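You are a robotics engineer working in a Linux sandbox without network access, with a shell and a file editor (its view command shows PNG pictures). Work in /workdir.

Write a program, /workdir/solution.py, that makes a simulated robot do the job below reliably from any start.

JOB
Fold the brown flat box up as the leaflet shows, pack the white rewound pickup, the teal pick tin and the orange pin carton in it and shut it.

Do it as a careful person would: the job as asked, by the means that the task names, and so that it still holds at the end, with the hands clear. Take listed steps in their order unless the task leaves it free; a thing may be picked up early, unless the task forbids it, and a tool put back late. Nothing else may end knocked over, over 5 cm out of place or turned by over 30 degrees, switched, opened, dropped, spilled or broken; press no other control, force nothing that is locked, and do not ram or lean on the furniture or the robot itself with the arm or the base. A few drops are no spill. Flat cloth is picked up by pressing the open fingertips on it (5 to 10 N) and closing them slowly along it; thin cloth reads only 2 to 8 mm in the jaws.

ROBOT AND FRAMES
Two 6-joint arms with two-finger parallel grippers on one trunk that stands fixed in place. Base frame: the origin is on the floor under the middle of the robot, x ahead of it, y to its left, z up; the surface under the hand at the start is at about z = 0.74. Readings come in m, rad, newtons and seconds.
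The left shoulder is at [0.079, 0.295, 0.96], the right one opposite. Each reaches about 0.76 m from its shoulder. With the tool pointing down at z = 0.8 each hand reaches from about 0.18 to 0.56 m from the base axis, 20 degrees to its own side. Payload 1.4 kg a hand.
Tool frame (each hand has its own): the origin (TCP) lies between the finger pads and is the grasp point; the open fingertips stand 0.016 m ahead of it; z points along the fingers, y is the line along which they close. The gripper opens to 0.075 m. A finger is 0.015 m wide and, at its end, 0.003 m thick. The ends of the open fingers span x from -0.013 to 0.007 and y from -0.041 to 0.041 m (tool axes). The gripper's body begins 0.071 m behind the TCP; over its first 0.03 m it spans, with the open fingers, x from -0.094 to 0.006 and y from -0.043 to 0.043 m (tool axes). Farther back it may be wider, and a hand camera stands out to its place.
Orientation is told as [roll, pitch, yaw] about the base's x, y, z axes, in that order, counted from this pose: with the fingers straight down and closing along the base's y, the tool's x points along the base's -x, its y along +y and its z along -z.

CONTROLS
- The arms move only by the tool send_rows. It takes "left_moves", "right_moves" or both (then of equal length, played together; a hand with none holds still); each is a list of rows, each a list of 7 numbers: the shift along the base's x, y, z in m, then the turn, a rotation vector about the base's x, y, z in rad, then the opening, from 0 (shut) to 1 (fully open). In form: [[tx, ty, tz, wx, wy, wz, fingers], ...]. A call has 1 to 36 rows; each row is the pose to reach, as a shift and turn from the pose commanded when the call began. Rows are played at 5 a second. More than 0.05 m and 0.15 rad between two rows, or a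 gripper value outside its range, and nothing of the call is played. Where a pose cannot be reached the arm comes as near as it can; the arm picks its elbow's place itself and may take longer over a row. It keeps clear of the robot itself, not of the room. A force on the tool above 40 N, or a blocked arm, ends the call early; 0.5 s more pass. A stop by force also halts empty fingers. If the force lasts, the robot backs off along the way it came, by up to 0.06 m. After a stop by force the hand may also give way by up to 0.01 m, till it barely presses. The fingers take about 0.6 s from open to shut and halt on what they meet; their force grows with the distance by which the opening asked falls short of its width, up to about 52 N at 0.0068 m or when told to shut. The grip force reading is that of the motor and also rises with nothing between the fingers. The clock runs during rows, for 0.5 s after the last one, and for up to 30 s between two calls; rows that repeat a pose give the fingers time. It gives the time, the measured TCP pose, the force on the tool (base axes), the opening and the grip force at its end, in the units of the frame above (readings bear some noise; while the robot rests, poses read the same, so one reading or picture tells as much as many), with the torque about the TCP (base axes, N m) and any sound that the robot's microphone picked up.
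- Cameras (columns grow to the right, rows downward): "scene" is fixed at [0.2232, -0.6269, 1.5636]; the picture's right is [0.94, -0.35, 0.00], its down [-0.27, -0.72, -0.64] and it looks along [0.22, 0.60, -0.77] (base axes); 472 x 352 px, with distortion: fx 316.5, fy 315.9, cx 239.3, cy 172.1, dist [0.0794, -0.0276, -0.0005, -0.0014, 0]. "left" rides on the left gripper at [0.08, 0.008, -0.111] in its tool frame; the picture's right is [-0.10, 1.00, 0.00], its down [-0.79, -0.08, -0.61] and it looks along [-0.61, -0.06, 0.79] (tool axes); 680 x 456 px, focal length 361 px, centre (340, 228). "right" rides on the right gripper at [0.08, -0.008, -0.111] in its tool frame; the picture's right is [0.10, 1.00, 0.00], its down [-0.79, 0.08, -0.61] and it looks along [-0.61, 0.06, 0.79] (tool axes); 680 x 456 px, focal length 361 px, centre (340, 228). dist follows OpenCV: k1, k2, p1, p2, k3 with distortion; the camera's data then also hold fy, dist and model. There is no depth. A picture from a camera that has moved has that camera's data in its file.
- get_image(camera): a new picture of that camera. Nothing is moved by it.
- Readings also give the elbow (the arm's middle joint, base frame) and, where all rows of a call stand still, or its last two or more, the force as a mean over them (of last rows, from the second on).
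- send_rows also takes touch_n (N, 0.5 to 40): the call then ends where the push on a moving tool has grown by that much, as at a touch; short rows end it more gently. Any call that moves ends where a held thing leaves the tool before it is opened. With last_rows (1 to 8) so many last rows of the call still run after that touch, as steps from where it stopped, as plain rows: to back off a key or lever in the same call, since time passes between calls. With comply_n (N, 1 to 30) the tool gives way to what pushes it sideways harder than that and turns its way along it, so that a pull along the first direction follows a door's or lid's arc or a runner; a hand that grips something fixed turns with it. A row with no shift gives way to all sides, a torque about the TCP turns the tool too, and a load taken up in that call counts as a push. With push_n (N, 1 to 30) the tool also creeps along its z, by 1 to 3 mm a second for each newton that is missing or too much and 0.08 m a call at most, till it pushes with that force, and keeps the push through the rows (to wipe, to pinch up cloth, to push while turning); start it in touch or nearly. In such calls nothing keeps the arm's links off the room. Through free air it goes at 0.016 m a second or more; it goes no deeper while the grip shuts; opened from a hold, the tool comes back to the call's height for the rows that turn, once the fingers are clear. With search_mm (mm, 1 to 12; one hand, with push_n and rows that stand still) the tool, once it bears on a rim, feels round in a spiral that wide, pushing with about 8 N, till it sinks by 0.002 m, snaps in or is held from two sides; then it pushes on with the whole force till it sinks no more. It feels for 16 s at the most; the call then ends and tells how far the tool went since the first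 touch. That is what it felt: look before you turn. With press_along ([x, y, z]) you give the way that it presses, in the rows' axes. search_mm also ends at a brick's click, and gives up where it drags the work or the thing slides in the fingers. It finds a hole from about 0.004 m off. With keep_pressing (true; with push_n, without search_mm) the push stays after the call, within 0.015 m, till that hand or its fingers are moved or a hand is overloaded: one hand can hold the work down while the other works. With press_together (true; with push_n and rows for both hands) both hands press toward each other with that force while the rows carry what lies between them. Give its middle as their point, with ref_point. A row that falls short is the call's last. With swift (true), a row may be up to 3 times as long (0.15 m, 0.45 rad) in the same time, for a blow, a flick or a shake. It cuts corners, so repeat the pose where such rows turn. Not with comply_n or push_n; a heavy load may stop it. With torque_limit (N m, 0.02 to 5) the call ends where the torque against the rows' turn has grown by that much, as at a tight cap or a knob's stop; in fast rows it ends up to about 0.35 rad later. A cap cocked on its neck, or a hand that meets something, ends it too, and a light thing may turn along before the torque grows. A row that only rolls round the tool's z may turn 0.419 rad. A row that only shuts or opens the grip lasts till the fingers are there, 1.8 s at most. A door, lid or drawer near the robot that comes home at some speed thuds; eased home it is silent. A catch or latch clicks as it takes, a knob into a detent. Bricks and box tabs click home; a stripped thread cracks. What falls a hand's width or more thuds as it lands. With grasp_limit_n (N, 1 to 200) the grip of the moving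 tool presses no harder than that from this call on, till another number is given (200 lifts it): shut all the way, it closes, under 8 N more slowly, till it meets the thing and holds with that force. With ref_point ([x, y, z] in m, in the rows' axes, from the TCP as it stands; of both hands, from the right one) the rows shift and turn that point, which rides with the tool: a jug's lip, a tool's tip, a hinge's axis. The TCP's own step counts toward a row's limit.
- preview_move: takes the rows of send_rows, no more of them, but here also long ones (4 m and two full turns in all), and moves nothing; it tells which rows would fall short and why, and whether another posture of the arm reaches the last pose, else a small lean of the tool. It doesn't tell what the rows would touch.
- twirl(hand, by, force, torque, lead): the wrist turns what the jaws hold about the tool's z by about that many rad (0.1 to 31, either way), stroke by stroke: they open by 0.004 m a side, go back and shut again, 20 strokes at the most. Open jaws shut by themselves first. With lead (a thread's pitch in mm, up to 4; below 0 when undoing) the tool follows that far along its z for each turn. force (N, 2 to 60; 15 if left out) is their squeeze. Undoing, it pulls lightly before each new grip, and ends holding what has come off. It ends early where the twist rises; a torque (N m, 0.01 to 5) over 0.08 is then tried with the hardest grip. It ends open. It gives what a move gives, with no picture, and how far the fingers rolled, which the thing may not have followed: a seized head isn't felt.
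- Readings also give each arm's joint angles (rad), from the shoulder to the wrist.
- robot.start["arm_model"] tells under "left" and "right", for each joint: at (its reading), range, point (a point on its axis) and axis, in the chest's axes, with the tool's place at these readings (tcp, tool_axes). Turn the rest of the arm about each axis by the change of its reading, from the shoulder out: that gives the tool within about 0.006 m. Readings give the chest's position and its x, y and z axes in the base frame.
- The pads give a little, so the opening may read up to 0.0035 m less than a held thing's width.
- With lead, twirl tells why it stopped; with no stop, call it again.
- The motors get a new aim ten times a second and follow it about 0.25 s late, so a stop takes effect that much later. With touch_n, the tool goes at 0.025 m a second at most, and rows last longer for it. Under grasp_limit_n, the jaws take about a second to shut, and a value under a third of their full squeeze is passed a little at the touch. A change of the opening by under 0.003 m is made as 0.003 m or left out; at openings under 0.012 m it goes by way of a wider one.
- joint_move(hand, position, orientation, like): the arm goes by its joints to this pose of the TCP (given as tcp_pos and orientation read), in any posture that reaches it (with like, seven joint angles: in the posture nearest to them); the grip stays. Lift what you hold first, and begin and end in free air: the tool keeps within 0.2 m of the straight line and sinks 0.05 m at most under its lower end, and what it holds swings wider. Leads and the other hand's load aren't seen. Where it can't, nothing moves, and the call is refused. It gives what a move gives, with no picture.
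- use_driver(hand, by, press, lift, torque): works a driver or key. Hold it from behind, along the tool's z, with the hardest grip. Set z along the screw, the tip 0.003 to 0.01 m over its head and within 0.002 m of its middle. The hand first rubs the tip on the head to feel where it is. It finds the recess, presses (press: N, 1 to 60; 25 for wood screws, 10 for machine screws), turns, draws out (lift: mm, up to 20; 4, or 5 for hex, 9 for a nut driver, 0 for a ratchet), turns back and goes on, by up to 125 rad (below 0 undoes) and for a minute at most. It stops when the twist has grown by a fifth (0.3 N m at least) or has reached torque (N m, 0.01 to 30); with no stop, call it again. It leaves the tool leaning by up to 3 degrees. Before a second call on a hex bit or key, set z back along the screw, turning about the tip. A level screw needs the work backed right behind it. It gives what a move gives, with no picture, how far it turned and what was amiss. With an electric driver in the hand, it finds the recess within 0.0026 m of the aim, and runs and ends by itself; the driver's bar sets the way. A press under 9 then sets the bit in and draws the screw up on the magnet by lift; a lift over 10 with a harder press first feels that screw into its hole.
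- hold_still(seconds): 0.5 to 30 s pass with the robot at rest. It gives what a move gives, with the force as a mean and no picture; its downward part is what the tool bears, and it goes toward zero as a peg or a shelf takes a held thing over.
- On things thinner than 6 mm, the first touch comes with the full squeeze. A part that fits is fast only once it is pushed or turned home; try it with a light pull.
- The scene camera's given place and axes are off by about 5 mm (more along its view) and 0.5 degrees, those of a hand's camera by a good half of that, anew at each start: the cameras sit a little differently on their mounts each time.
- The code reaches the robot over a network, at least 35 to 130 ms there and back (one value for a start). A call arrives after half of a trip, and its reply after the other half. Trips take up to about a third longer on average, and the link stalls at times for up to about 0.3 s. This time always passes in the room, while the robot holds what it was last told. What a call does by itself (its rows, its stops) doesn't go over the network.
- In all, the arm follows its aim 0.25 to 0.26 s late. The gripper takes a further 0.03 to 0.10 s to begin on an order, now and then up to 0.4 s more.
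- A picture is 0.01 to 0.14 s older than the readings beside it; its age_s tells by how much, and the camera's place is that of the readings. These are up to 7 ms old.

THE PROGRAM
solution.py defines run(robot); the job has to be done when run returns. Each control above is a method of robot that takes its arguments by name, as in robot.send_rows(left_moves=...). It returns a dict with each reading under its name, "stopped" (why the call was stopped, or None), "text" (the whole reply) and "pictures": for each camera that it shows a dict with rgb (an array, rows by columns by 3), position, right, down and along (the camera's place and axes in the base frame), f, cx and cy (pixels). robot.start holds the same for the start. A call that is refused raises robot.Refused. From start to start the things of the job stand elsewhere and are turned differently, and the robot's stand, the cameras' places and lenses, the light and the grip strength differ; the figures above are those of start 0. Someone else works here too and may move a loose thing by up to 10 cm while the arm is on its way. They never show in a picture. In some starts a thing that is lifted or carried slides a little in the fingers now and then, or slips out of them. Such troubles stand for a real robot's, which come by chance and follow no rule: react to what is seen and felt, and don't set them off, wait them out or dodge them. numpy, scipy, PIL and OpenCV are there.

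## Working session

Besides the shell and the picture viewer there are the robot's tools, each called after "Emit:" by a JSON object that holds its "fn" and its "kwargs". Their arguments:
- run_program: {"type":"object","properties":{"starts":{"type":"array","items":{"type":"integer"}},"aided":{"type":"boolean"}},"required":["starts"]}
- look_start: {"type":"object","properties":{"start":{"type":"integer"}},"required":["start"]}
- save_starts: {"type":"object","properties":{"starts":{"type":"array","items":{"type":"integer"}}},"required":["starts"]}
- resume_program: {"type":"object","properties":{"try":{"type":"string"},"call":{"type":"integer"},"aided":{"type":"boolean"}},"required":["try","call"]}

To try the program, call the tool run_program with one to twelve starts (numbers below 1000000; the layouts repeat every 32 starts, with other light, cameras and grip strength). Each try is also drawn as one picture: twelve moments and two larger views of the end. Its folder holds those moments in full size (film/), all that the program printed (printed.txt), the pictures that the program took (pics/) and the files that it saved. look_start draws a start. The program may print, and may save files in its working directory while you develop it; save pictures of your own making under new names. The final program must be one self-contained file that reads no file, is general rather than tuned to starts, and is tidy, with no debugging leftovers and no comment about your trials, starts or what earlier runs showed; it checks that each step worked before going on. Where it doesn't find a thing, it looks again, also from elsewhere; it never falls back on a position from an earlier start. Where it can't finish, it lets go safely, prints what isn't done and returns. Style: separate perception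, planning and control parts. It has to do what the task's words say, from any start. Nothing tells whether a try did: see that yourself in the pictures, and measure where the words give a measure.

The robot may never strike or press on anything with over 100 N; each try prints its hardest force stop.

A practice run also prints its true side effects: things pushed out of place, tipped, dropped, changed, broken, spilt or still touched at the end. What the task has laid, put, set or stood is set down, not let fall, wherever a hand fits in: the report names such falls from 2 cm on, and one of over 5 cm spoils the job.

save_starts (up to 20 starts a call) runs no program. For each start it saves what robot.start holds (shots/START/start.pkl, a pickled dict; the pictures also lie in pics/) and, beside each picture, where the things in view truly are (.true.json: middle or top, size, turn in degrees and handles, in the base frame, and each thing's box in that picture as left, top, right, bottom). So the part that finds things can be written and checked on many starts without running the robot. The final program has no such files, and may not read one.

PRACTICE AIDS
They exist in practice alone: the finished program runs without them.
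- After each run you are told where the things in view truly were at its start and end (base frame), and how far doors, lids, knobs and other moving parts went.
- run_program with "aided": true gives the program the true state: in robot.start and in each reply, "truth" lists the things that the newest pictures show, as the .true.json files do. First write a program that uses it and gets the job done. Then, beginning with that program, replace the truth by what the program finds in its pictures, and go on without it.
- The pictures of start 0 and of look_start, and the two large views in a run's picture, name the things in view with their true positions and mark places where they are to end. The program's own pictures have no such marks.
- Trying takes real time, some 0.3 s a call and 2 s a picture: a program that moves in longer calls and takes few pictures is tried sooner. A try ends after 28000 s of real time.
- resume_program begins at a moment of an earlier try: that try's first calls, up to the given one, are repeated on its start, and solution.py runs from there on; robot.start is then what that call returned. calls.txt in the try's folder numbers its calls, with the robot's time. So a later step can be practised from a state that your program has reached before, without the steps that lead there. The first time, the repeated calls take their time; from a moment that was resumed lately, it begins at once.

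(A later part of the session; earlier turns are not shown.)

```bash
cd /workdir; cat solution.py | head -70; cat dev/p2_ctl.py
```

```text
import sys; sys.path.insert(0,'/workdir/dev')
from h import *
from p4_run import *

@main
def run(robot):
    rig=Rig(robot); h='left'; arm=rig.arms[h]
    rng=np.random.default_rng(int(abs(robot.start['right_tcp_pos'][0])*1e5))
    rig.move(**{g:[parked(g)] for g in HANDS},step=.045)
    rig.move(left=[Way(hand_pose((.33,.15,.90),-.8),0.)])
    def prev(T):
        mid=pose((.05,0,.03))@T; rows=[]
        for G in (mid,T): rows.append([*map(float,G[:3,3]-arm.told[:3,3]),*map(float,turn_vector(G[:3,:3]@arm.told[:3,:3].T)),0.])
        return robot.r.preview_move(left_moves=rows)['text']
    out=[]
    while len(out)<110:
        y=rng.uniform(-.05,.26); z=.74+rng.choice([0,.01,.02,.045,.08,.13]); head=rng.uniform(-155,80)*DEG
        r,a=rng.uniform(0,38)*DEG,rng.uniform(0,6.283); lean=(r*np.cos(a),r*np.sin(a))
        xs=np.arange(.12,.36,.002); Ts=np.array([hand_pose((x,y,z),head,lean) for x in xs])
        oc=arm.chain.off_chest(Ts); i=len(xs)-1-np.argmax(oc[::-1]<0) if (oc<0).any() else 0
        if i>100 or i<3 or arm.chain.slack(Ts[i+10])<0.003: continue
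        lo,hi=xs[i]-.04,xs[i]+.024; why=''
        if 'every row is in reach' not in prev(hand_pose((hi,y,z),head,lean)): lo,hi=hi,hi+.032
        for _ in range(5):
            x=(lo+hi)/2; t=prev(hand_pose((x,y,z),head,lean))
            if 'every row is in reach' in t: hi=x
            else: lo=x; why=t
        out.append((hand_pose((hi,y,z),head,lean),why))
        pickle.dump(out,open('probe.pkl','wb'))
    print('end')
from p1_vis import *  # DEV
# ============================================================================
# Control
# ============================================================================

OPENING = 75 * MM
TIP = np.array([1.5, 0, 16]) * MM
LET_GO, OUT_OF_REACH = "left the tool", "out of reach"


class GiveUp(Exception):
    """The job can't go on."""


class Setback(Exception):
    """A step went wrong in a way that may be put right."""


class Blocked(Exception):
    """No way to take an item is clear."""


class Arm:
    """One arm: what it was told, what it reads, and how its true pose differs from that."""

    FLEX = np.array([0.0, 0.0007, 0.0042, 0.017, 0.008, 0.0])
    STIFFNESS = np.array([300.0, 200.0, 200.0, 17.0, 13.3, 11.5])
    FRICTION = np.array([1.0, 1.0, 0.8, 0.07, 0.03, 0.05])

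    def __init__(self, start, hand):
        self.hand = hand
        self.chain = Chain(start, hand)
        self.offsets = np.zeros(6)
        self.mount = np.zeros(6)
        self.grip = min(1.0, start[hand + "_width"] / OPENING)
        self.update(start)
        self.told = self.read
        self.aim, self.effort = self.read, np.zeros(3)
        self.adrift = False

    def update(self, reply):
        orientation = Rotation.from_euler("xyz", reply[self.hand + "_orientation"]).as_matrix()
        self.read = pose(reply[self.hand + "_tcp_pos"], orientation @ TOOL_DOWN)
        self.joints = self.chain.solve(self.read, np.array(reply[self.hand + "_joint angles"])[Chain.JOINTS])[0]
        self.width = reply[self.hand + "_width"]
        self.force = np.array(reply[self.hand + "_force"])

    def bend(self, joints, offsets=None):
        """By how much the true joint angles exceed the read ones."""
        tool, points, axes = self.chain.links(joints)
        centres = np.array([(points[1] + points[2]) / 2, 0.375 * points[2] + 0.625 * points[3],
                            apply(tool, [-0.04, 0, -0.13])])
        weights = np.array([(14, 16, 12), (14, 16, 12), (0, 16, 12), (0, 0, 12), (0, 0, 12), (0, 0, 12)])
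        torques = -np.cross(axes, weights @ centres - weights.sum(1)[:, None] * points)[:, 2]
        return (self.offsets if offsets is None else offsets) + self.FLEX * torques

    def true_tool(self, joints, offsets=None):
        return self.chain.forward(joints + self.bend(joints, offsets))

    def true_camera(self, shot, offsets=None, mount=None):
        on_tool = inverse(self.chain.forward(shot.joints)) @ shot.told
        return nudged(self.true_tool(shot.joints, offsets) @ on_tool, self.mount if mount is None else mount)

    @property
    def tool(self):
        """Where the tool truly is."""
        return self.true_tool(self.joints)

    @property
    def way(self):
        """The waypoint that it was last given."""
        return Way(self.aim, self.grip * OPENING, self.effort)

    def rest_here(self, adrift=False):
        self.told, self.aim, self.effort, self.adrift = self.read, self.tool, np.zeros(3), adrift

    def levers(self, joints):
        """The torque in each joint for a force at the fingertips."""
        tool, points, axes = self.chain.links(joints)
        return np.cross(axes, apply(tool, TIP) - points)

    @property
    def push(self):
        """The force with which the fingertips push, judged by how far the joints trail their aims."""
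        torques = (self.chain.solve(self.told, self.joints)[0] - self.joints) * self.STIFFNESS
        return np.linalg.lstsq(self.levers(self.joints) / self.FRICTION[:, None], torques / self.FRICTION, None)[0]

    def order_for(self, goal, effort, joints):
        """The pose to tell so that the tool pushes with an effort at a true pose.

        Also gives the joint angles there, and by how much the arm falls short of it.
        """
        bend = self.bend(joints)
        true, miss = self.chain.solve(goal, joints + bend)
        joints = true - self.bend(true - bend)
        told = joints + self.levers(joints) @ effort / self.STIFFNESS
        order = self.chain.forward(told)
        shift = self.chain.way_off_chest(order)
        return pose(shift) @ order, joints, miss + max(0.0, -self.chain.margin(told)) * 0.2 + np.linalg.norm(shift)

    def adopt(self, offsets, mount):
        """Takes on calibrated joint offsets and a camera mount."""
        self.offsets, self.mount = offsets, mount
        self.aim = self.true_tool(self.chain.solve(self.told, self.joints)[0])
        near = self.chain.solve(hand_pose((0.25, 0.55 * self.chain.points[0, 1], TABLE_Z)), self.joints)[0]
        self.chain.drift = apply(self.true_tool(near), -0.08 * Z) - apply(self.chain.forward(near), -0.08 * Z)


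class Rig:
    """The two arms and the cameras."""

    def __init__(self, robot):
        self.robot = robot
        self.arms = {hand: Arm(robot.start, hand) for hand in HANDS}
        self.reply = robot.start
        self.heard = []

    def take(self, reply):
        self.reply = reply
        for arm in self.arms.values():
            arm.update(reply)
        self.heard += [line for line in reply["text"].splitlines() if "sound" in line or "click" in line]

    @property
    def clicks(self):
        return "".join(self.heard).count("click")

    def shot_of(self, camera, picture):
        if camera not in self.arms:
            return Shot(picture)
        shot = Shot(picture, camera, self.arms[camera].joints)
        shot.camera = self.arms[camera].true_camera(shot)
        shot.hide_gripper(self.arms[camera].read, self.arms[camera].width)
        return shot

    def look(self, camera):
        return self.shot_of(camera, self.robot.get_image(camera=camera)["pictures"][camera])

    def wait(self, seconds=0.5):
        self.take(self.robot.hold_still(seconds=seconds))

    def move(self, step=0.03, swing=0.12, rest=0, grip=None, retries=3, strict=True, **paths):
        """Takes the hands through lists of waypoints, in step with each other, with a limit on the grip (N).

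        Card that slides out of the jaws stops a call too; the move then goes on, up to so many retries.
        Any other stop, or a pose out of reach, is a setback if the move is strict.
        """
        now = {hand: self.arms[hand].way for hand in paths}
        pushing = {hand: [arm.way] for hand, arm in self.arms.items() if arm.effort.any()}
        rows = {hand: [] for hand in paths}
        for index in range(max(map(len, paths.values()))):
            goals = {hand: path[index].after(now[hand]) if index < len(path) else now[hand]
                     for hand, path in paths.items()}
            count = max(now[hand].rows_to(goals[hand], step, swing) for hand in paths)
            for hand in paths:
                rows[hand] += [now[hand].toward(goals[hand], k / count) for k in range(1, count + 1)]
            now = goals
        rows = {hand: ways + ways[-1:] * rest for hand, ways in rows.items()}
        orders = {hand: self.orders(hand, ways, strict) for hand, ways in rows.items()}
        for first in range(0, len(next(iter(orders.values()))), 36):
            stopped, row = self.send({hand: order[first:first + 36] for hand, order in orders.items()}, grip)
            if stopped and LET_GO in stopped and retries:
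                print("   resumed", first + row)  # DEV
                left_over = {hand: ways[first + row:] for hand, ways in rows.items()}
                return self.move(step, swing, 0, grip, retries - 1, strict, **{**pushing, **left_over})
            if stopped and strict:
                raise Setback(stopped)
            if stopped:
                return

    def fly(self, goals, **options):
        """Takes each hand to one waypoint through free air."""
        paths = {hand: unwinding(self.arms[hand].chain, self.arms[hand].aim, goal) for hand, goal in goals.items()}
        self.move(**paths, step=0.04, **options)
        self.settle(*goals)

    def orders(self, hand, ways, strict):
        arm, joints, result = self.arms[hand], self.arms[hand].joints, []
        for way in ways:
            order, joints, miss = arm.order_for(way.pose, way.effort, joints)
            if miss > way.leeway and strict:
                raise Setback(f"the {hand} hand is {OUT_OF_REACH} at {np.round(way.pose[:3, 3], 3)}")
            result.append((order, way))
        return result

    def send(self, orders, grip):
        """Plays rows. Gives why they were cut short, or None, and the last row that was begun."""
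        arguments = {"grasp_limit_n": grip} if grip else {}
        for hand, order in orders.items():
            told = self.arms[hand].told
            arguments[hand + "_moves"] = [[*map(float, goal[:3, 3] - told[:3, 3]),
                                           *map(float, turn_vector(goal[:3, :3] @ told[:3, :3].T)),
                                           float(np.clip(way.width / OPENING, 0, 1))] for goal, way in order]
        self.take(self.robot.send_rows(**arguments))
        short = [line for line in self.reply["text"].splitlines() if OUT_OF_REACH in line]
        stopped = self.reply["stopped"] or "".join(short) or None
        named = re.search(r"row (\d+)", stopped or "")
        for hand, order in orders.items():
            arm = self.arms[hand]
            row = min(int(named[1]), len(order)) - 1 if named else len(order) - 1
            arm.told, way = order[row]
            arm.aim, arm.grip, arm.effort = way.pose, way.width / OPENING, way.effort
        for hand in HANDS if self.reply["stopped"] else orders if short else ():
            self.arms[hand].rest_here(adrift=True)
        return stopped, row

    def settle(self, *hands):
        """After a stop an arm's commanded pose is known only roughly. In free air it gets a new one: the pose that it has."""
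        for hand, arm in self.arms.items():
            if arm.adrift and hand in hands:
                self.take(self.robot.joint_move(hand=hand, position=list(self.reply[hand + "_tcp_pos"]),
                                                orientation=list(self.reply[hand + "_orientation"]),
                                                like=list(self.reply[hand + "_joint angles"])))
                arm.rest_here()


class Way:
    """A waypoint: the tool's true pose, its opening and the force that it pushes with. None keeps a value."""

    def __init__(self, pose=None, width=None, effort=(0.0, 0.0, 0.0)):
        self.pose, self.width, self.effort = pose, width, np.array(effort, float)

    @property
    def leeway(self):
        """By how much the hand may fall short of it: more in the air above the box than at work."""
        return 30 * MM if apply(self.pose, TIP)[2] > TABLE_Z + 0.065 and not self.effort.any() else 8 * MM

    def after(self, last):
        return Way(last.pose if self.pose is None else self.pose, last.width if self.width is None else self.width,
                   self.effort)

    def toward(self, goal, share):
        return Way(blend(self.pose, goal.pose, share), self.width + share * (goal.width - self.width),
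                   self.effort + share * (goal.effort - self.effort))

    def strained(self):
        """About the pose that the soft arm has to be told for this."""
        wrist = apply(self.pose, (-0.044, 0, -0.2))
        swing = np.cross(apply(self.pose, TIP) - wrist, self.effort) / 14
        return pose(self.effort * [1.2, 1.2, 0.6] * MM) @ about(wrist, swing) @ self.pose

    def rows_to(self, goal, step, swing):
        force = np.linalg.norm(goal.effort - self.effort)
        shift = np.linalg.norm(goal.pose[:3, 3] - self.pose[:3, 3])
        angle = np.linalg.norm(turn_vector(goal.pose[:3, :3] @ self.pose[:3, :3].T))
        return int(np.ceil(max(1, shift / step + force / 15, force / 4, angle / swing + force / 8,
                               abs(goal.width - self.width) / (0.35 * OPENING)) - 1e-3))


def hand_pose(tip, yaw=0.0, lean=(0.0, 0.0), finger=0.0):
    """The tool's pose with a fingertip at a point.

    The hand is turned by yaw, and then its top leans over by the vector lean (rad) about that fingertip.
    finger is the tip's place along the closing line.
    """
    rotation = turn(np.cross(Z, [*lean, 0.0])) @ turn(yaw * Z) @ TOOL_DOWN
    return pose(np.asarray(tip) - rotation @ (TIP + finger * Y), rotation)


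def unwinding(chain, start, goal):
    """The way to a waypoint, on which the wrist doesn't turn through the end of its range."""
    def roll(tool):
        outward = tool[:2, 3] - chain.points[0, :2]
        return wrap(yaw_of(tool) + np.pi - np.arctan2(outward[1], outward[0]))

    change = roll(goal.pose) - roll(start)
    halfway = pose((start + goal.pose)[:3, 3] / 2 + 0.02 * Z, turn((yaw_of(start) + np.pi + change / 2) * Z) @ TOOL_DOWN)
    return [Way(halfway, goal.width), goal] if abs(change) > 2.4 else [goal]


def calibrate(rig, fits):
    """Fits both arms' joint offsets and camera mounts to views of the blank and of the open fingers.

    Gives the blank's pose, or None if the views are too few or disagree, as when it was moved in between.
    """
    mounts = []
    for hand, arm in rig.arms.items():
        shots = [fit.shot for fit in fits if fit.shot.hand == hand]
        if len(shots) < 4:
            return None
        mounts.append(MountFit(shots, inverse(arm.chain.forward(shots[0].joints)) @ shots[0].told, OPENING))
    print("mounts", [round(float(m.share), 2) for m in mounts])  # DEV
    guess = fits[0].box
    start = np.array([*guess[:2, 3], yaw_of(guess)])
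    spread = np.r_[[0.015, 0.015, 0.03, 0.06, 0.06, 0.06], MountFit.SPREAD]
    slack = np.diag(np.r_[[0.003] * 3, [0.0007] * 3] ** 2)
    weights = [np.linalg.cholesky(np.linalg.inv(np.linalg.inv(fit.information) + slack)).T for fit in fits]

    def split(x):
        return dict(zip(HANDS, x[:24].reshape(2, 12) * spread)), on_table(*(start + 0.02 * x[24:]))

    def residuals(x):
        errors, box = split(x)
        result = [np.r_[error[:6] / spread[:6], 0.7 * mount.weight @ (error[6:] - mount.change)]
                  for error, mount in zip(errors.values(), mounts)]
        for fit, weight in zip(fits, weights):
            error = errors[fit.shot.hand]
            seen = rig.arms[fit.shot.hand].true_camera(fit.shot, error[:6], error[6:]) @ fit.view
            gap = inverse(box) @ seen
            result.append(weight @ np.r_[turn_vector(gap[:3, :3]), gap[:3, 3]])
        return np.concatenate(result)

    first = np.concatenate([np.r_[np.zeros(6), mount.change] / spread for mount in mounts] + [np.zeros(3)])
    solution = least_squares(residuals, first, loss="soft_l1", f_scale=2.0, max_nfev=20)
    errors, box = split(solution.x)
    print("misfits", np.abs(solution.fun[24:]).reshape(-1, 6).max(1))  # DEV
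    if np.abs(solution.fun[24:]).max() > 8:
        return None
    for hand, error in errors.items():
        rig.arms[hand].adopt(error[:6], error[6:])
    return box
```

```bash
cd /workdir; sed -n 1,380p dev/p3_job.py
```

```text
from p2_ctl import *  # DEV
# ============================================================================
# Planning: hand paths in the box's frame, in mm, degrees and newtons
# ============================================================================

SIDE_OF = {"left": -1, "right": 1}
OTHER = {"left": "right", "right": "left"}
SHUT_FINGERS = finger_edges()
UPRIGHT = 91.0


def cos_sin(degrees):
    return np.cos(degrees * DEG), np.sin(degrees * DEG)


def parked(hand):
    side = SIDE_OF[hand]
    return Way(hand_pose((0.29, -side * 0.32, 0.94), side * 0.3), 0.0)


def within_reach(chain, view, resort):
    """The pose nearest to a view, on the way to a comfortable one, that the arm reaches."""
    poses = [blend(view, resort, share) for share in np.arange(0, 1.01, 0.05)]
    return poses[int(np.argmax(chain.slack(np.array(poses)) > 0.015))]


def survey_views(chain, hand, centre):
    """Views of the blank and of the table round it, in postures that differ in every joint."""
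    out = -SIDE_OF[hand]
    x, y = np.clip(centre[0], 0.35, 0.47), centre[1]
    views = [hand_pose((x - 0.07, y + out * 0.03, 0.92)),
             hand_pose((x - 0.06, y + out * 0.03, 0.87), -out * 0.3, (-0.35, 0)),
             hand_pose((x - 0.04, y - out * 0.04, 0.87), out * 0.7, (0, out * 0.3)),
             hand_pose((x - 0.03, y + out * 0.10, 0.89), -out * 0.9, (0, out * 0.15)),
             hand_pose((x + 0.03, y + out * 0.08, 0.89), -out * 1.5),
             hand_pose((x - 0.10, y + out * 0.19, 0.92), -out * 0.1, (0.3, 0))]
    return [Way(within_reach(chain, view, hand_pose((0.33, out * 0.2, 0.9))), OPENING) for view in views]


def box_view(chain, hand, box, spot, width=0.0):
    """A view across the box from the hand's own side, with the fingertips at a spot (mm)."""
    out = -SIDE_OF[hand]
    tip = apply(box, np.array(spot) * MM * (-out * np.sign(-box[1, 0]), 1, 1))
    view = hand_pose(tip, wrap(yaw_of(box) + np.pi / 2, np.pi) - out * np.pi / 2)
    return Way(within_reach(chain, view, hand_pose((0.34, out * 0.15, tip[2]), -out * 1.0)), width)


def search_points(last):
    """Where to look for an item, beginning round the place where it was last seen."""
    ring = last + np.array([(0, 0, 0), (-0.09, 0, 0), (0, 0.1, 0), (0, -0.1, 0)])
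    grid = [np.array([x, y, TABLE_Z]) for x, y in product((0.25, 0.42), (-0.3, -0.12, 0.12, 0.3))]
    return [*ring, *sorted(grid, key=lambda point: np.linalg.norm(point - last))]


def table_view(chain, hand, point):
    """A view of the table round a point."""
    outward = unit((point - chain.points[0]) * (1, 1, 0))
    view = hand_pose((*(point - 0.015 * outward)[:2], TABLE_Z + 0.18), np.arctan2(outward[1], outward[0]))
    resort = hand_pose((*(chain.points[0] + 0.33 * outward)[:2], TABLE_Z + 0.18), yaw_of(view) + np.pi, -0.2 * outward[:2])
    return Way(within_reach(chain, view, resort), OPENING)


class Site:
    """The box's place, with an extra lean of the hand and a shift toward the lid that ease the reach."""

    def __init__(self, box, ease=(0.0, 0.0, 0.0)):
        self.box, self.ease = box, np.array(ease, float)

    def way(self, tip, heading=0.0, lean=(0.0, 0.0), effort=(0.0, 0.0, 0.0), width=0.0, finger=0.0, tilt=0.0):
        """A waypoint for a fingertip. At heading 0 the fingers' slanted edges face the lid.

        After its lean, the hand's top is tilted toward the box's front.
        """
        tip = (tip + self.ease[2] * Y) * MM
        hand = about(tip, tilt * DEG * X) @ hand_pose(tip, (heading + 90) * DEG, (self.ease[:2] + lean) * DEG, finger * MM)
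        return Way(self.box @ hand, width * MM, self.box[:3, :3] @ np.array(effort, float))

    def lifted(self, height):
        return Site(pose(height * MM * Z) @ self.box, self.ease)

    def tip_of(self, arm, finger=0.0):
        return apply(inverse(self.box) @ arm.tool, TIP + finger * MM * Y) / MM

    def against(self, name, angles, spot, heading=0.0, lean=(0.0, 0.0), push=0.0, gap=0.0):
        """The shut fingers on a panel's outer face, with their tips over a spot of the flat blank."""
        frame = panel_frames({key: angle * DEG for key, angle in angles.items()})[name]
        tip, inward = apply(frame, np.array([*spot, 0.0]) * MM) / MM, frame[:3, 2]
        fingers = apply(self.way(tip, heading, lean).pose, SHUT_FINGERS)
        shift = min(outer_gap(name, self.box @ frame, fingers) / MM, 0.0) - gap
        return self.way(tip + shift * inward, heading, lean, push * inward)


def raised(way, height):
    return Way(pose(height * MM * Z) @ way.pose, way.width, way.effort)


def steps(first, last, size):
    return np.linspace(first, last, int(round(abs(last - first) / size)) + 1)


class Hold:
    """The other hand's shut fingers, which press the box on the mat and lean away from the working hand."""

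    SPOTS = {  # step: spot, force, heading, lean outward and forward
        "side": ((50, 0, 2), 17, 0, (20, 0)),
        "front ear": ((55, 140, 2), 12, 0, (20, -10)),
        "back ear": ((55, -10, 2), 12, 0, (20, 0)),
        "catch": ((30, 2, 2), 17, 30, (28, 0)),
        "roll": ((40, 16, 2), 16, 32, (25, 0)),
        "wing": ((50, 150, 2), 17, 0, (20, -22)),
        "shut": ((86, -49, 47), 14, -56, (37, -10)),
    }

    def __init__(self, site, hand, step):
        (x, y, self.level), self.force, heading, lean = self.SPOTS[step]
        side = SIDE_OF[hand]
        self.site, self.hand, self.spot = site, hand, np.array([side * x, y])
        self.heading, self.lean = side * heading, (side * lean[0], lean[1])

    def over(self, height, shift=(0.0, 0.0)):
        return self.site.way((*(self.spot + shift), height), self.heading, self.lean)

    def down(self, counter=(0.0, 0.0)):
        return self.site.way((*self.spot, self.level), self.heading, self.lean, (*counter, -self.force))

    def set_down(self):
        """They touch before they press, since the told pose of a pressing hand lies aside of its true one."""
        return [self.over(100), self.over(self.level + 10), self.over(self.level - 2), self.down()]

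    def lift_off(self, *outward):
        side = SIDE_OF[self.hand]
        return [self.over(self.level)] + [self.over(self.level + 1.2 * shift, (side * shift, 0)) for shift in outward]

    def bears(self, arm):
        return self.site.tip_of(arm)[2] > self.level - 14


class Flap:
    """A side or a wing that lies flat, to be folded up and over by one hand's shut fingers."""

    KINDS = {  # hinge, depth, the crease's moment, the peak angle, the usual lean
        "side": ((96.5, 0), 43.4, 180, 160, 0),
        "wing": ((92, 166), 35.5, 210, 164, -22),
    }
    PRESS, CATCH = 13.0, 38.0

    def __init__(self, site, hand, kind):
        hinge, self.depth, self.moment, self.peak, lean = self.KINDS[kind]
        self.site, self.lean = site, np.array([0, lean])
        self.hinge, self.inward = np.array([SIDE_OF[hand] * hinge[0], hinge[1], 1.5]), -SIDE_OF[hand] * X

    def way(self, ahead, up, lean=0.0, effort=(0.0, 0.0)):
        return self.site.way(self.hinge + ahead * self.inward + up * Z, 0.0, self.lean - lean * self.inward[:2],
                             effort[0] * self.inward + effort[1] * Z)

    def tip(self, arm):
        return self.site.tip_of(arm)

    def place_of(self, arm):
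        offset = self.tip(arm) - self.hinge
        return offset @ self.inward, offset[2]

    def gap(self, arm):
        """How far the fingertips are short of where they would be if they pressed on the flat panel's edge."""
        return 3.5 - self.depth - self.place_of(arm)[0]

    def sliding(self, gap, up, press=0.0, down=0.0):
        """The upright fingers beside the flat panel's edge."""
        return self.way(3.5 - self.depth - gap, up - 1.5, 0, (press, -down))

    def caught(self, start, angle):
        """The free edge sticks to the fingertips by friction and goes with them along its arc."""
        c, s = cos_sin(angle)
        lift, press = self.moment / self.depth * min(1.0, angle / 20), self.PRESS - 1
        return self.way(start[0] + self.depth * (1 - c), start[1] + self.depth * s, 0,
                        (press * c + lift * s, lift * c - press * s))

    def turned(self, start, arm):
        """The angle by which the fingertips have gone round the hinge."""
        ahead, up = np.subtract(self.place_of(arm), start)
        return np.arctan2(up, self.depth - ahead) / DEG

    def on_edge(self, angle, share, lean=28.0):
        """The free edge rests on the leaning fingers' face, pressed toward the hinge so that it doesn't slip."""
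        (c, s), (lean_c, lean_s) = cos_sin(angle), cos_sin(lean)
        above_tip = np.interp(angle, [30, 60], [9, 15])
        half, lift = 2.5 + 0.16 * above_tip, share * self.moment / self.depth
        press = share * np.interp(angle, [20, 65], [6, 0])
        return self.way(-self.depth * c - 1.5 * s + above_tip * lean_s - half * lean_c,
                        self.depth * s - 1.5 * c - above_tip * lean_c - half * lean_s,
                        lean, (lift * s + press * c, lift * c - press * s))

    def on_face(self, angle, push=0.0):
        """The fingertips push on the outer face."""
        c, s = cos_sin(angle)
        lean, radius = np.interp(angle, [80, 110], [28, 10]), self.depth - np.interp(angle, [110, 150], [15, 10])
        stand_off = 1.5 + 2.5 * abs(cos_sin(angle + lean - 90)[0])
        return self.way(-radius * c - stand_off * s, radius * s - stand_off * c, lean, (push * s, push * c))

    def hook_and_turn(self, rest):
        """Gets under the edge of a panel that rests at an angle, and takes it far past upright.

        The crease resists fully only from about twice that angle on.
        """
        def share(angle):
            return np.interp(angle, [35, 60], [0.85, 0.65]) * np.clip((angle - rest) / (0.9 * rest), 0, 1)

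        push = self.moment / (self.depth - 8)
        return ([self.sliding(11, 0.6 * self.depth), self.way(-self.depth - 10, 4, 28), self.on_edge(17, 0)]
                + [self.on_edge(angle, share(angle)) for angle in steps(21, 75, 6)]
                + [self.on_face(angle, share(angle) * push) for angle in steps(80, 130, 12)]
                + [self.on_face(angle, np.interp(angle, [130, self.peak], [share(130) * push, 14]))
                   for angle in steps(135, self.peak, 6)])

    def let_back(self):
        return [self.on_face(angle) for angle in steps(self.peak - 10, 70, 20)] + [self.way(-25, 75, 20)]


def ear_way(site, hand, end, angle, push=0.0):
    """The shut fingers low on a standing ear, leaning away from it so that they don't tilt the side."""
    side = SIDE_OF[hand]
    if end == "back":
        heading, lean = 0.0, (side * np.interp(angle, [60, 120], [24, -4]), 0.0)
    else:
        c, s = cos_sin(np.clip(angle, 0, 40))
        heading, lean = -side * np.clip(angle, 0, 40), (side * 20 * c, -20 * s)
    return site.against(f"{hand} {end} ear", {f"{hand} side": 88, f"{hand} {end} ear": angle},
                        (side * 108, 91 if end == "back" else -92), heading, lean, push)


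def ear_grip(site, hand, angle, width=0.0):
    """The jaws on a front ear's faces, which the wrist can follow from about a third of its way on.

    The site's lean toward the lid becomes one along the ear.
    """
    side, (c, s) = SIDE_OF[hand], cos_sin(angle)
    tip = folded(f"{hand} front ear", (side * 118, -83, 1.5), **{f"{hand} side": 89, f"{hand} front ear": angle})
    along = max(site.ease[1], 0) * np.interp(angle, [40, 55, 80, 110], [1.5, 2, 2, 0])
    return Site(site.box).way(tip, side * (180 - angle), (side * along * s, along * c), width=width)


class Front:
    """The front wall with its top and the inner wall, which are raised together and then rolled in."""

    HINGE, MOMENT, RADIUS = -56.6, 330.0, 75.0
    PRESS, JAWS = 7.0, 72.0

    def __init__(self, site, hand):
        self.site, self.side = site, SIDE_OF[hand]
        self.inward = -self.side * X

    def by_edge(self, angle, gap, up, effort):
        """The pad of the outer finger faces the inner wall's side edge, so much above it.

        The hand is nearly upright for the first bite; after that it is canted so that the other finger stays off the card.
        """
        (c, s), cant = cos_sin(angle), np.interp(angle, [2, 12], [6, 17]) - min(up, 0)
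        tip = (self.side * (91.7 + gap - 0.33 * effort[0]), self.HINGE - 6 - self.RADIUS * c + up * s, self.RADIUS * s + up * c)
        return self.site.way(tip, -self.side * (3 + cant * s), (self.side * cant * c, 0),
                             np.array(effort) * (-self.side, 1, 1), self.JAWS, -self.side * self.JAWS / 2)

    def tip(self, arm):
        return self.site.tip_of(arm, -self.side * self.JAWS / 2)

    def gap(self, arm):
        """How far that pad is short of where it would be if it pressed on the edge."""
        return self.side * self.tip(arm)[0] - 87.0

    def sliding(self, gap, up, press=0.0, down=0.0):
        return raised(self.by_edge(0, gap, 0, (press, 0, -down)), up)

    def caught(self, angle, up, press=PRESS, away=0.0):
        """The edge sticks to the pad and goes with it along its arc."""
        c, s = cos_sin(angle)
        lift = 0.8 * self.MOMENT / self.RADIUS * min(1.0, angle / 14) * (press > 0)
        return self.by_edge(angle, away, up, (press, lift * s, lift * c))

    def behind(self, y, z, effort=(0.0, 0.0), width=0.0):
        """The jaws across the wall, with the tip of the finger that is nearer to the lid at a point."""
        return self.site.way((self.side * 36, y, z), self.side * 90, (self.side * 20, 0), (0, *effort), width,
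                             -self.side * width / 2)

    def pushed_up(self, angle, push=0.0):
        c, s = cos_sin(angle)
        return self.behind(self.HINGE - 91 * c - 1.5 * s - 4.7, 91 * s - 1.5 * c - 12, (push * s, push * c))

    def rolled(self, roll, push, slack=None):
        """A fingertip on the inner wall's face. With slack, the other finger is that far from the front wall."""
        top = min(max(roll / 2, roll - 12), 90)
        frame = panel_frames({"front": 91 * DEG, "top": top * DEG, "inner": (roll - top) * DEG})["inner"]
        _, y, z = apply(frame, np.array([0, -139.5, 0]) * MM) / MM
        y -= 2.5 * np.clip((100 - roll) / 20, 0, 1)
        effort = push * frame[1:3, 2] * (np.clip((90 - roll) / 30, 0, 1), 1)
        return self.behind(y, z, effort, 0.0 if slack is None else max(0.0, y + 58.1 + slack))

    def astride(self, z, width, down_force=0.0):
        return self.behind(-53.2 + width / 2, z, (0, -down_force), width)

    def on_top(self, z, down_force=0.0):
        """The shut fingertips aslant across the finished wall's top."""
        return self.site.way((self.side * 30, -52, z), self.side * 50, (self.side * 8, 0), (0, 0, -down_force))


def clamp_way(site, hand, height, width, down_force=0.0):
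    """The jaws across the finished front wall, near the hand's own end of it."""
    side = SIDE_OF[hand]
    return site.way((side * 62, -53.2, height), side * 90, (side * 28, 0), (0, 0, -down_force), width)


def carrying_way(site, hand, height, width):
    """The jaws across the standing side that is at the hand's own end of the box."""
    return site.way((SIDE_OF[hand] * 96.5, 8, height), width=width)


def lifting_way(site, hand, height, width=0.0, cant=0.0):
    """The same for a box that lies the wrong way round, canted by as much as the crease gives under its weight."""
    return site.way((-SIDE_OF[hand] * 96.5, 8, height), 180, (-SIDE_OF[hand] * cant, 0), width=width)


def facing(box):
    """The box's pose, turned half round if its lid points toward the robot. Floor and sides are alike in both."""
    return box if box[0, 1] > 0 else box @ pose(rotation=turn(np.pi * Z))


def ready_way(box, hand):
    """Beside the box and well above it, from where the hand can go to any step."""
    return Site(facing(box)).way((SIDE_OF[hand] * 190, -20, 125), 0, (SIDE_OF[hand] * 15, -8))


def folded(name, point, **angles):
    """Where a point of the flat blank goes when the given folds are made."""
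    return apply(panel_frames({key: angle * DEG for key, angle in angles.items()})[name], np.array(point) * MM) / MM


def backed_off(way, distance):
    return Way(way.pose @ pose(-distance * MM * Z), way.width, way.effort)


class Lid:
    """The back wall with the lid and its flap."""

    FLAP_PEAK = 126.0

    def __init__(self, site, hand):
        self.site, self.side = site, SIDE_OF[hand]

    def by_wing(self, angle, width, lift=0.0, out=0.0):
        """The jaws across a standing wing, which pivots in them while it is carried round the back wall's foot."""
        c, s = cos_sin(angle)
        return backed_off(self.site.way(folded("lid", (self.side * 88, 165, 17), back=angle), 0, (-self.side * 8, 0),
                                        (0, -lift * s, lift * c), width, tilt=20 + 0.4 * angle), out)

    def by_flap(self, back, lid, flap, width, out=0.0):
        """The jaws on the flap's faces, coming in aslant from the hand's side."""
        tip = folded("flap", (self.side * 42, 211, 1.5), back=back, lid=lid, flap=flap)
        return backed_off(self.site.way(tip, self.side * 90, (self.side * 40, 0), width=width,
                                        tilt=back + lid + flap - 90), out)

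    def rear_finger(self, tip, tilt, width, effort=(0.0, 0.0, 0.0)):
        return self.site.way((self.side * 12, *tip[1:]), self.side * 90, (self.side * 22, 0), effort, width,
                             -self.side * width / 2, tilt)

    def pushed_over(self, back, lid, flap, push=0.0, gap=0.0):
        """The rear finger behind the lid, with the flap between the open jaws."""
        slope = back + lid
        tilt = np.interp(slope, [45, 80, 115, 148], [22, 10, 10, -8])
        ridge, end = (folded(name, (0, y, 0), back=back, lid=lid, flap=flap) for name, y in (("lid", 202.6), ("flap", 238.2)))
        behind = np.array([0, *cos_sin(tilt)])
        tip = ridge - np.interp(slope, [100, 145], [16, 42]) * np.array([0, *cos_sin(max(slope, 90 + tilt))])
        tip += (max((end - tip) @ behind, 0.0) + gap) * behind
        c, s = cos_sin(slope)
        bite = np.interp(slope, [50, 80], [2.0, 0.0]) * (gap == 0)
        return self.rear_finger(tip, tilt, 75, np.array([0, -push * s, push * c]) - bite * behind)

    def pushed_back(self, back, lid, flap, push=0.0, gap=0.0):
        """The shut fingers in front of the lid: on the flap's end while that overhangs, then at its foot."""
        foot, end = (folded(name, (0, y, 3), back=back, lid=lid, flap=flap) for name, y in (("lid", 190), ("flap", 238.2)))
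        ahead, (c, s) = -np.array([0, *cos_sin(18)]), cos_sin(back + lid)
        _, y, z = foot + (max((end - foot) @ ahead, 0.0) + gap) * ahead
        return self.site.way((self.side * 30, y, z), self.side * 90, (self.side * 22, 0), (0, push * s, -push * c), tilt=32)
```

```bash
cd /workdir; sed -n 380,700p dev/p3_job.py
```

```text
        return self.site.way((self.side * 30, y, z), self.side * 90, (self.side * 22, 0), (0, push * s, -push * c), tilt=32)

    def touched(self, arm):
        """The lid's angle and the spot on it, judged by the rear fingertip that rests there."""
        _, y, z = self.site.tip_of(arm, -self.side * arm.width / MM / 2) - folded("lid", (0, 99.8, 1.5), back=UPRIGHT)
        radius = np.hypot(y, z)
        return np.arctan2(z, y) / DEG + 1.5 / radius / DEG - UPRIGHT, 99.8 + radius

    def pressed(self, spot, lid, tilt, width, effort=(0.0, 0.0)):
        """The rear fingertip on a spot of the lid."""
        return self.rear_finger(folded("lid", (0, spot, 0), back=UPRIGHT, lid=lid), tilt, width, (0, *effort))

    def tucking(self, spot, lid, flap, inward, lever=28.0):
        """The rear fingertip holds the lid down while the front one pushes the flap in, so far from its crease."""
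        _, behind, above = (folded("flap", (0, 202.6 + lever, 0), back=UPRIGHT, lid=lid, flap=flap)
                            - folded("lid", (0, spot, 0), back=UPRIGHT, lid=lid))
        return self.pressed(spot, lid, -np.arctan2(above, -behind) / DEG, min(np.hypot(behind, above), OPENING / MM),
                            (inward, -1.5))

    def lag(self, arm):
        """The way from the fingertips to their aim."""
        return (apply(arm.aim, TIP) - apply(arm.tool, TIP)) @ self.site.box[:3, :3] / MM


def key_ways(step, site, hand):
    """The waypoints that bound what the working hand does in a step."""
    if step.endswith(" edge"):
        flap = Flap(site, hand, step.split()[0])
        return [flap.sliding(11, -2, 0, 9), flap.sliding(0, 0, flap.PRESS, 9), flap.caught((3.5 - flap.depth, -1.5), 45)]
    if step in Flap.KINDS:
        flap = Flap(site, hand, step)
        return [flap.sliding(11, 25), flap.way(-flap.depth - 10, 4, 28), flap.on_face(130), flap.on_face(flap.peak, 14)]
    if step == "front ear":
        return ([ear_way(site, hand, "front", angle) for angle in (-54, -20, 20, 66)]
                + [ear_grip(site, hand, angle) for angle in (42, 55, 70, 90, 148)])
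    if step == "back ear":
        return [ear_way(site, hand, "back", angle) for angle in (-50, 0, 60, 100, 143)]
    front, lid = Front(site, hand), Lid(site, hand)
    if step == "catch":
        return [front.sliding(11, -2, 0, 9), front.sliding(11, 60), front.sliding(0, 0, front.PRESS, 3),
                front.caught(14, 0), front.caught(45, 0), front.caught(86, 0)]
    if step == "roll":
        return [front.pushed_up(33), front.pushed_up(60), front.rolled(50, 0), front.astride(20, 0, 20),
                front.on_top(46, 22)]
    if step == "back":
        return [lid.by_wing(0, 34), lid.by_wing(50, 0), lid.by_wing(102, 0), lid.by_flap(44, 0, 66, 72, 70),
                lid.by_flap(44, 0, 46, 72), lid.by_flap(34, 0, Lid.FLAP_PEAK, 0)]
    if step == "shut":
        return [lid.pushed_over(41, 0, 68, gap=14), lid.pushed_over(90, 12, 68), lid.pushed_over(90, 56, 68),
                lid.tucking(162, 56, 118, 0, 34), lid.tucking(162, 76, 118, 0), lid.pressed(165, 90, -7, 62)]
    return [carrying_way(site, hand, 22, 0)]


def holding_ways(step, site, hand):
    return [clamp_way(site, hand, 16, 0)] if step == "back" else [Hold(site, hand, step).down()]


class Role:
    """What one hand has to reach in a step, and the extra leans with which the step still works."""

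    HOLDING = [(out, lean) for out in (0, 5) for lean in (0, -8, 8, -16, 14, -24)]
    EASES = {  # step: leans outward and toward the lid, perhaps with a shift, and how much they bother
        "side": ([(0, lean) for lean in (0, -8, 8, -16, 16, -24, 24, -32)], 0.5),
        "side edge": ([(0, lean) for lean in (0, -8, -16, -24, -32)], 0.4),
        "wing": ([(0, lean) for lean in (0, -7, 8, -13, 16)], 0.5),
        "wing edge": ([(0, lean) for lean in (0, -7, 8, -13, 16)], 0.5),
        "front ear": ([(0, 0), (0, -7), (0, 8), (7, 0), (0, -13), (7, -7), (0, 16)], 1.0),
        "back ear": ([(0, 0), (0, -7), (7, 0), (0, -13), (7, -7), (7, -14)], 2.0),
        "catch": ([(0, lean) for lean in (0, 7, -8, -15)], 1.5),
        "roll": ([(0, 0), (7, 0), (-7, 0)], 1.5),
        "carry": ([(0, lean) for lean in (0, -8, 8, -16, 16, -24, 24, -32)], 0.15),
        "hold": (HOLDING, 0.25),
        "side hold": (HOLDING + [(-10, lean, shift) for lean in (0, 14, 22) for shift in (25, 45)], 0.25),
    }

    def __init__(self, step, hand, holding=False):
        kind = step if not holding or step in ("back", "shut") else "side hold" if step == "side" else "hold"
        eases, bother = self.EASES.get(kind, ([(0, 0)], 0))
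        self.hand, self.eases = hand, np.array([(*ease, 0)[:3] for ease in eases]) * (SIDE_OF[hand], 1, 1)
        self.bother = bother * dot(self.eases, self.eases) / 100
        ways = [(holding_ways if holding else key_ways)(step, Site(np.eye(4), ease), hand) for ease in self.eases]
        self.poses = np.array([[way.pose for way in some] + [way.strained() for way in some if way.effort.any()]
                               for some in ways])
        points = np.concatenate([apply(way.pose, hand_points(way.width)) for way in ways[0]])
        outside = (np.abs(points[:, 0]) > 0.09) | (np.abs(points[:, 1] - 0.04) > 0.14)
        self.points = np.r_[[[0, 0, 0.1]], lowest_of(points[outside & (points[:, 2] < 0.13)], 12 * MM)]

    def costs(self, chains, boxes):
        """For each pose of the box and each lean, how awkward the role is."""
        slack = chains[self.hand].slack(boxes[:, None, None] @ self.poses).min(-1)
        return self.bother + shortfall(slack, 12 * MM)

    def site(self, chains, *boxes):
        return Site(boxes[0], self.eases[self.costs(chains, np.array(boxes)).max(0).argmin()])


def shortfall(margin, wanted):
    return (np.maximum(wanted - margin, 0) / (4 * MM)) ** 2


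def lowest_of(points, cell):
    points = points[points[:, 2].argsort()]
    return points[np.unique(np.round(points[:, :2] / cell), axis=0, return_index=True)[1]]


@lru_cache(None)
def roles_of(step, hand):
    """The working hand's role in a step and the other hand's; for a flat panel also that of catching its edge."""
    roles = [Role(step, hand)] + ([] if step == "carry" else [Role(step, OTHER[hand], True)])
    return roles + ([Role(step + " edge", hand)] if step in Flap.KINDS else [])


def box_points(angles, spacing):
    """Points all over the box's panels, in its frame."""
    frames, points = panel_frames({name: angle * DEG for name, angle in angles.items()}), []
    for name, panel in PANELS.items():
        low, high = panel.outline.min(0) / MM, panel.outline.max(0) / MM
        grid = block((*low, 1.5), (*high, 1.5), spacing)
        middle = panel.outline.mean(0)
        points.append(apply(frames[name], grid[within(middle + 1.001 * (panel.outline - middle), grid)]))
    return np.concatenate(points)


class Layout:
    """What lies round the box, and where the box should lie so that the arms can do the steps to come."""

    ITEM_HEIGHT = 18 * MM
    CARRY_COST = 6.0
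    BEAM = 0.17
    LIFT, CANT = 34.0, 10.0

    def __init__(self, chains, table, items, berth=0.0):
        self.chains, self.table = chains, table
        self.to_fixed = (distance_transform_edt(~table.taken) - distance_transform_edt(table.taken)) * table.CELL
        self.to_items = np.min([np.ones(table.taken.shape)] + [ITEMS[name].distance(apply(inverse(place), table.ground)) - berth
                                                              for name, place in items.items()], 0)

    def room(self, frames, points):
        """For each frame, how far its points stay from the items and from all else, which slopes up from its foot."""
        placed = frames[:, :3, :3] @ points.T + frames[:, :3, 3:]
        cells = tuple(np.moveaxis(self.table.cells(placed.swapaxes(1, 2)), -1, 0))
        over = placed[:, 2] - TABLE_Z - self.ITEM_HEIGHT
        return np.minimum(self.to_fixed[cells] + np.maximum(over, 0) / 2, np.maximum(self.to_items[cells], over)).min(1)

    def step_costs(self, boxes, steps, hand):
        return sum(role.costs(self.chains, boxes).min(1) + shortfall(self.room(boxes, role.points), 8 * MM)
                   for step in steps for role in roles_of(step, hand))

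    def first_hand(self, box):
        """The hand that can best fold a side where the blank lies, and then move the blank by it."""
        if box[0, 1] > 0:
            return min(HANDS, key=lambda hand: self.step_costs(box[None], ("side", "carry"), hand)[0])
        return min(HANDS, key=lambda hand: self.step_costs(facing(box)[None], ("side",), hand)[0] + self.best_turn(box, hand)[0])

    def lying_costs(self, boxes, outline):
        """The box has to lie clear of other things, with its whole floor on the table."""
        corners = boxes[:, 0] @ np.array([(96.5, -56.6, 0, 1000), (-96.5, -56.6, 0, 1000)]).T * MM
        return shortfall(corners.min(1) - self.table.edge, 2 * MM) + shortfall(self.room(boxes, outline), 13 * MM)

    def stage_costs(self, boxes, stages):
        """Each stage is some steps and the hands of which one is to do them. Later ones count less."""
        costs = [np.min([self.step_costs(boxes, steps, hand) for hand in hands], 0) for steps, hands in stages]
        return costs[0] + 0.5 * sum(np.minimum(cost, 2 * self.CARRY_COST) for cost in costs[1:])

    def carry_costs(self, box, boxes, hand):
        grip = roles_of("carry", hand)[0]
        way = np.linalg.norm(boxes[:, :2, 3] - box[:2, 3], axis=1) + 0.15 * np.linalg.norm(boxes[:, 0, :2] - box[0, :2], axis=1)
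        return np.maximum(grip.costs(self.chains, boxes), grip.costs(self.chains, box[None])).min(1) + way / 0.04

    def best_place(self, box, angles, stages, carriers):
        """The pose to take the box to and the hand that does it, or None if it lies well enough."""
        outline = lowest_of(box_points(angles, 10), 16 * MM)
        staying = (self.lying_costs(box[None], outline) + self.stage_costs(box[None], stages))[0]
        if staying < self.CARRY_COST:
            return None
        best = np.array([0.38, box[1, 3], -90 * DEG])
        for spacing, counts in (((0.02, 0.02, 10 * DEG), (6, 7, 5)), ((0.007, 0.007, 3 * DEG), (2, 2, 2))):
            grid = np.meshgrid(*[np.arange(-count, count + 1) for count in counts])
            places = best + np.stack(grid, -1).reshape(-1, 3) * spacing
            boxes = np.array([on_table(*place) for place in places])
            costs = self.lying_costs(boxes, outline)
            chosen = costs < max(25, np.sort(costs)[20])
            places, boxes = places[chosen], boxes[chosen]
            carrying = np.array([self.carry_costs(box, boxes, hand) for hand in carriers])
            costs = costs[chosen] + self.stage_costs(boxes, stages) + carrying.min(0) + self.CARRY_COST
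            best = places[costs.argmin()]
        return (on_table(*best), carriers[carrying[:, costs.argmin()].argmin()]) if costs.min() < staying else None

    def best_turn(self, box, hand):
        """How a hand swings a blank that lies the wrong way round over the items, ten degrees at a time.

        Gives how awkward that is, and the sites on the way.
        """
        outline = lowest_of(box_points({OTHER[hand] + " side": 90}, 10), 16 * MM)
        middle, lift = np.array([0, 45 * MM, 0]), pose(self.LIFT * MM * Z)
        start = apply(box, middle)[:2]
        spots = start + np.array(list(product(np.arange(-0.14, 0.17, 0.014), np.arange(-0.14, 0.15, 0.02))))
        strides = (np.linalg.norm(spots[:, None] - spots, axis=-1) / 0.035) ** 2
        eases = np.array(list(product([0], range(-24, 25, 8), (-25, 0, 25))))
        grips = np.array([lifting_way(Site(np.eye(4), ease), hand, 22, 0, self.CANT).pose for ease in eases])
        totals = (shortfall(self.chains[hand].slack(box @ grips), 12 * MM) + 0.002 * eases[:, 1] ** 2
                  + (np.linalg.norm(spots - start, axis=1)[:, None] / 0.02) ** 2)
        trail, ends = [], []
        for turned in range(0, 200, 10):
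            boxes = np.array([on_table(*spot, yaw_of(box) + SIDE_OF[hand] * turned * DEG) for spot in spots]) @ pose(-middle)
            to_robot = (boxes[:, 0, :3] @ outline.T).min(1) + boxes[:, 0, 3] - self.BEAM
            coming = totals[None] + strides[..., None]
            trail.append((boxes, coming.argmin(1)))
            totals = (coming.min(1) + 0.4 * shortfall(self.chains[hand].slack(lift @ boxes[:, None] @ grips), 10 * MM)
                      + shortfall(np.minimum(self.room(lift @ boxes, outline), to_robot), 12 * MM)[:, None])
            if boxes[0, 0, 1] > 0.5:
                lying = self.lying_costs(boxes, outline) + roles_of("carry", OTHER[hand])[0].costs(self.chains, boxes).min(1)
                costs = totals + 2 * lying[:, None] - 4 * boxes[0, 0, 1]
                ends.append((costs.min(), len(trail), *np.unravel_index(costs.argmin(), costs.shape)))
        cost, count, spot, ease = min(ends)
        sites = []
        for boxes, came_from in trail[count - 1::-1]:
            sites.insert(0, Site(boxes[spot], eases[ease]))
            spot = came_from[spot, ease]
        return cost, [Site(box, eases[ease])] + sites


def out_of_the_way(name, place):
    """Whether an item, at a place in the box's frame, leaves room for the lid's wings and flap."""
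    x, y, _ = apply(place, ITEMS[name].coloured).T / MM
    return np.abs(x).max() < 84 and -38 < y.min() and y.max() < 54


class Packing:
    """How a hand takes an item from where it lies to a place in the box."""

    PLACES = {"carton": (-12, 5), "tin": (46, 4), "pickup": (-56, 6)}
    TIP_HEIGHT = 4 * MM
    PUT_PLAY = 8 * MM

    def __init__(self, layout, box, angles, name, place, packed):
        self.layout, self.box, self.name, self.item, self.place = layout, box, name, ITEMS[name], place
        walls = box_points(angles, 3)
        others = [apply(box @ place, ITEMS[other].surface()) for other, place in packed.items()]
        self.obstacles = cKDTree(np.concatenate([apply(box, walls[walls[:, 2] > 2 * CARD])] + others))
        self.inside = over_floor(box, place[:3, 3])
        self.pick_play = 14 * MM if self.inside else 26 * MM
        self.slot = self.free_slot()

    def free_slot(self):
        """The item's own place, or as near to it as the other items allow."""
        x, y = self.PLACES[self.name]
        shifts = np.arange(-120, 121, 4)
        slots = np.array([pose(np.array([x + shift, y, 3]) * MM, turn(90 * DEG * Z)) for shift in shifts])
        gaps = self.obstacles.query([apply(self.box @ slot, self.item.surface()) for slot in slots])[0].min(1)
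        fits = [out_of_the_way(self.name, slot) for slot in slots]
        return self.box @ slots[np.where(fits, shortfall(gaps, 14 * MM) + np.abs(shifts) / 20, np.inf).argmin()]

    def grasps(self):
        """The ways to hold the item: how awkward each is, the opening, and the tool's poses that are alike."""
        round_item = self.item.length == self.item.width
        for across, width in [(0, self.item.width)] + [(90, self.item.length)] * (self.name == "carton"):
            for lean, cant in product((0, 10, 18, 26, 35, -10), (0, -7, 7)):
                tool = hand_pose(self.TIP_HEIGHT * Z, 0.0, (-lean * DEG, cant * DEG))
                turns = np.arange(across, 360, 20 if round_item else 180) * DEG
                yield ((lean / 20) ** 2 + (cant / 4) ** 2 + across / 90, width * MM,
                       np.array([pose(rotation=turn(angle * Z)) @ tool for angle in turns]))

    def clearance(self, tools, points):
        placed = (tools[:, :3, :3] @ points.T + tools[:, :3, 3:]).swapaxes(1, 2)
        gaps = self.obstacles.query(placed, distance_upper_bound=20 * MM)[0].min(1) - CARD / 2
        return np.minimum(gaps, self.layout.room(tools, points))

    def pose_costs(self, hand, tools, width, wanted):
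        chain = self.layout.chains[hand]
        costs = shortfall(np.minimum(chain.slack(tools), chain.slack(pose(60 * MM * Z) @ tools)), 12 * MM)
        reached = costs < 10
        points = hand_points(width)
        costs[reached] += 3 * shortfall(np.minimum(*(self.clearance(pose(height * MM * Z) @ tools[reached], points)
                                                     for height in (0, 45))), wanted)
        rest = ready_way(self.box, hand).pose[:3, 0]
        return np.where(reached, costs + 0.5 * (1 - tools[:, :3, 0] @ rest), np.inf)

    def routes(self, hand, pick, put):
        """Ways from pick to put, the lowest first."""
        if self.inside:
            yield from ([pose(height * MM * Z) @ tool for tool in (pick, put)] for height in (12, 28))
            return
        beside = apply(self.box, np.array([SIDE_OF[hand] * 175, -10, 0]) * MM)
        for (low, high), turned in product(((28, 58), (60, 60), (125, 125)), (0.5, 0.0, 1.0)):
            via = blend(pick, put, turned)
            via[:3, 3] += beside + (self.TIP_HEIGHT + high * MM) * Z - apply(via, TIP)
            yield [pose(low * MM * Z) @ pick, via, pose((high * MM - CARD) * Z) @ put]

    def is_clear(self, hand, route, put, width):
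        points = np.r_[hand_points(width), apply(inverse(put) @ self.slot, self.item.surface())]
        tools = np.array([blend(a, b, share) for a, b in zip(route, route[1:]) for share in np.linspace(0, 1, 10)])
        return self.layout.chains[hand].slack(tools).min() > 0 and self.clearance(tools, points).min() > 6 * MM

    def plan(self):
        """The hand, the item's width in it, the tool's poses at both ends and the route between them; or None."""
        options = []
        for hand, (bother, width, tools) in product(HANDS, self.grasps()):
            picks, puts = self.place @ tools, self.slot @ tools
            pick_costs = self.pose_costs(hand, picks, min(width + self.pick_play, OPENING), 8 * MM)
            if np.isfinite(pick_costs).any():
                put_costs = self.pose_costs(hand, puts, width + self.PUT_PLAY, 7 * MM)
                options += [(bother + pick_costs[i] + put_costs[k], hand, width, picks[i], puts[k])
                            for i in pick_costs.argsort()[:2] for k in put_costs.argsort()[:2]]
        for cost, hand, width, pick, put in sorted(options, key=lambda option: option[0])[:25]:
            for route in self.routes(hand, pick, put) if cost < 40 else ():
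                if self.is_clear(hand, route, put, width):
                    self.cost = cost  # DEV
                    return hand, width, pick, put, route
        return None
```

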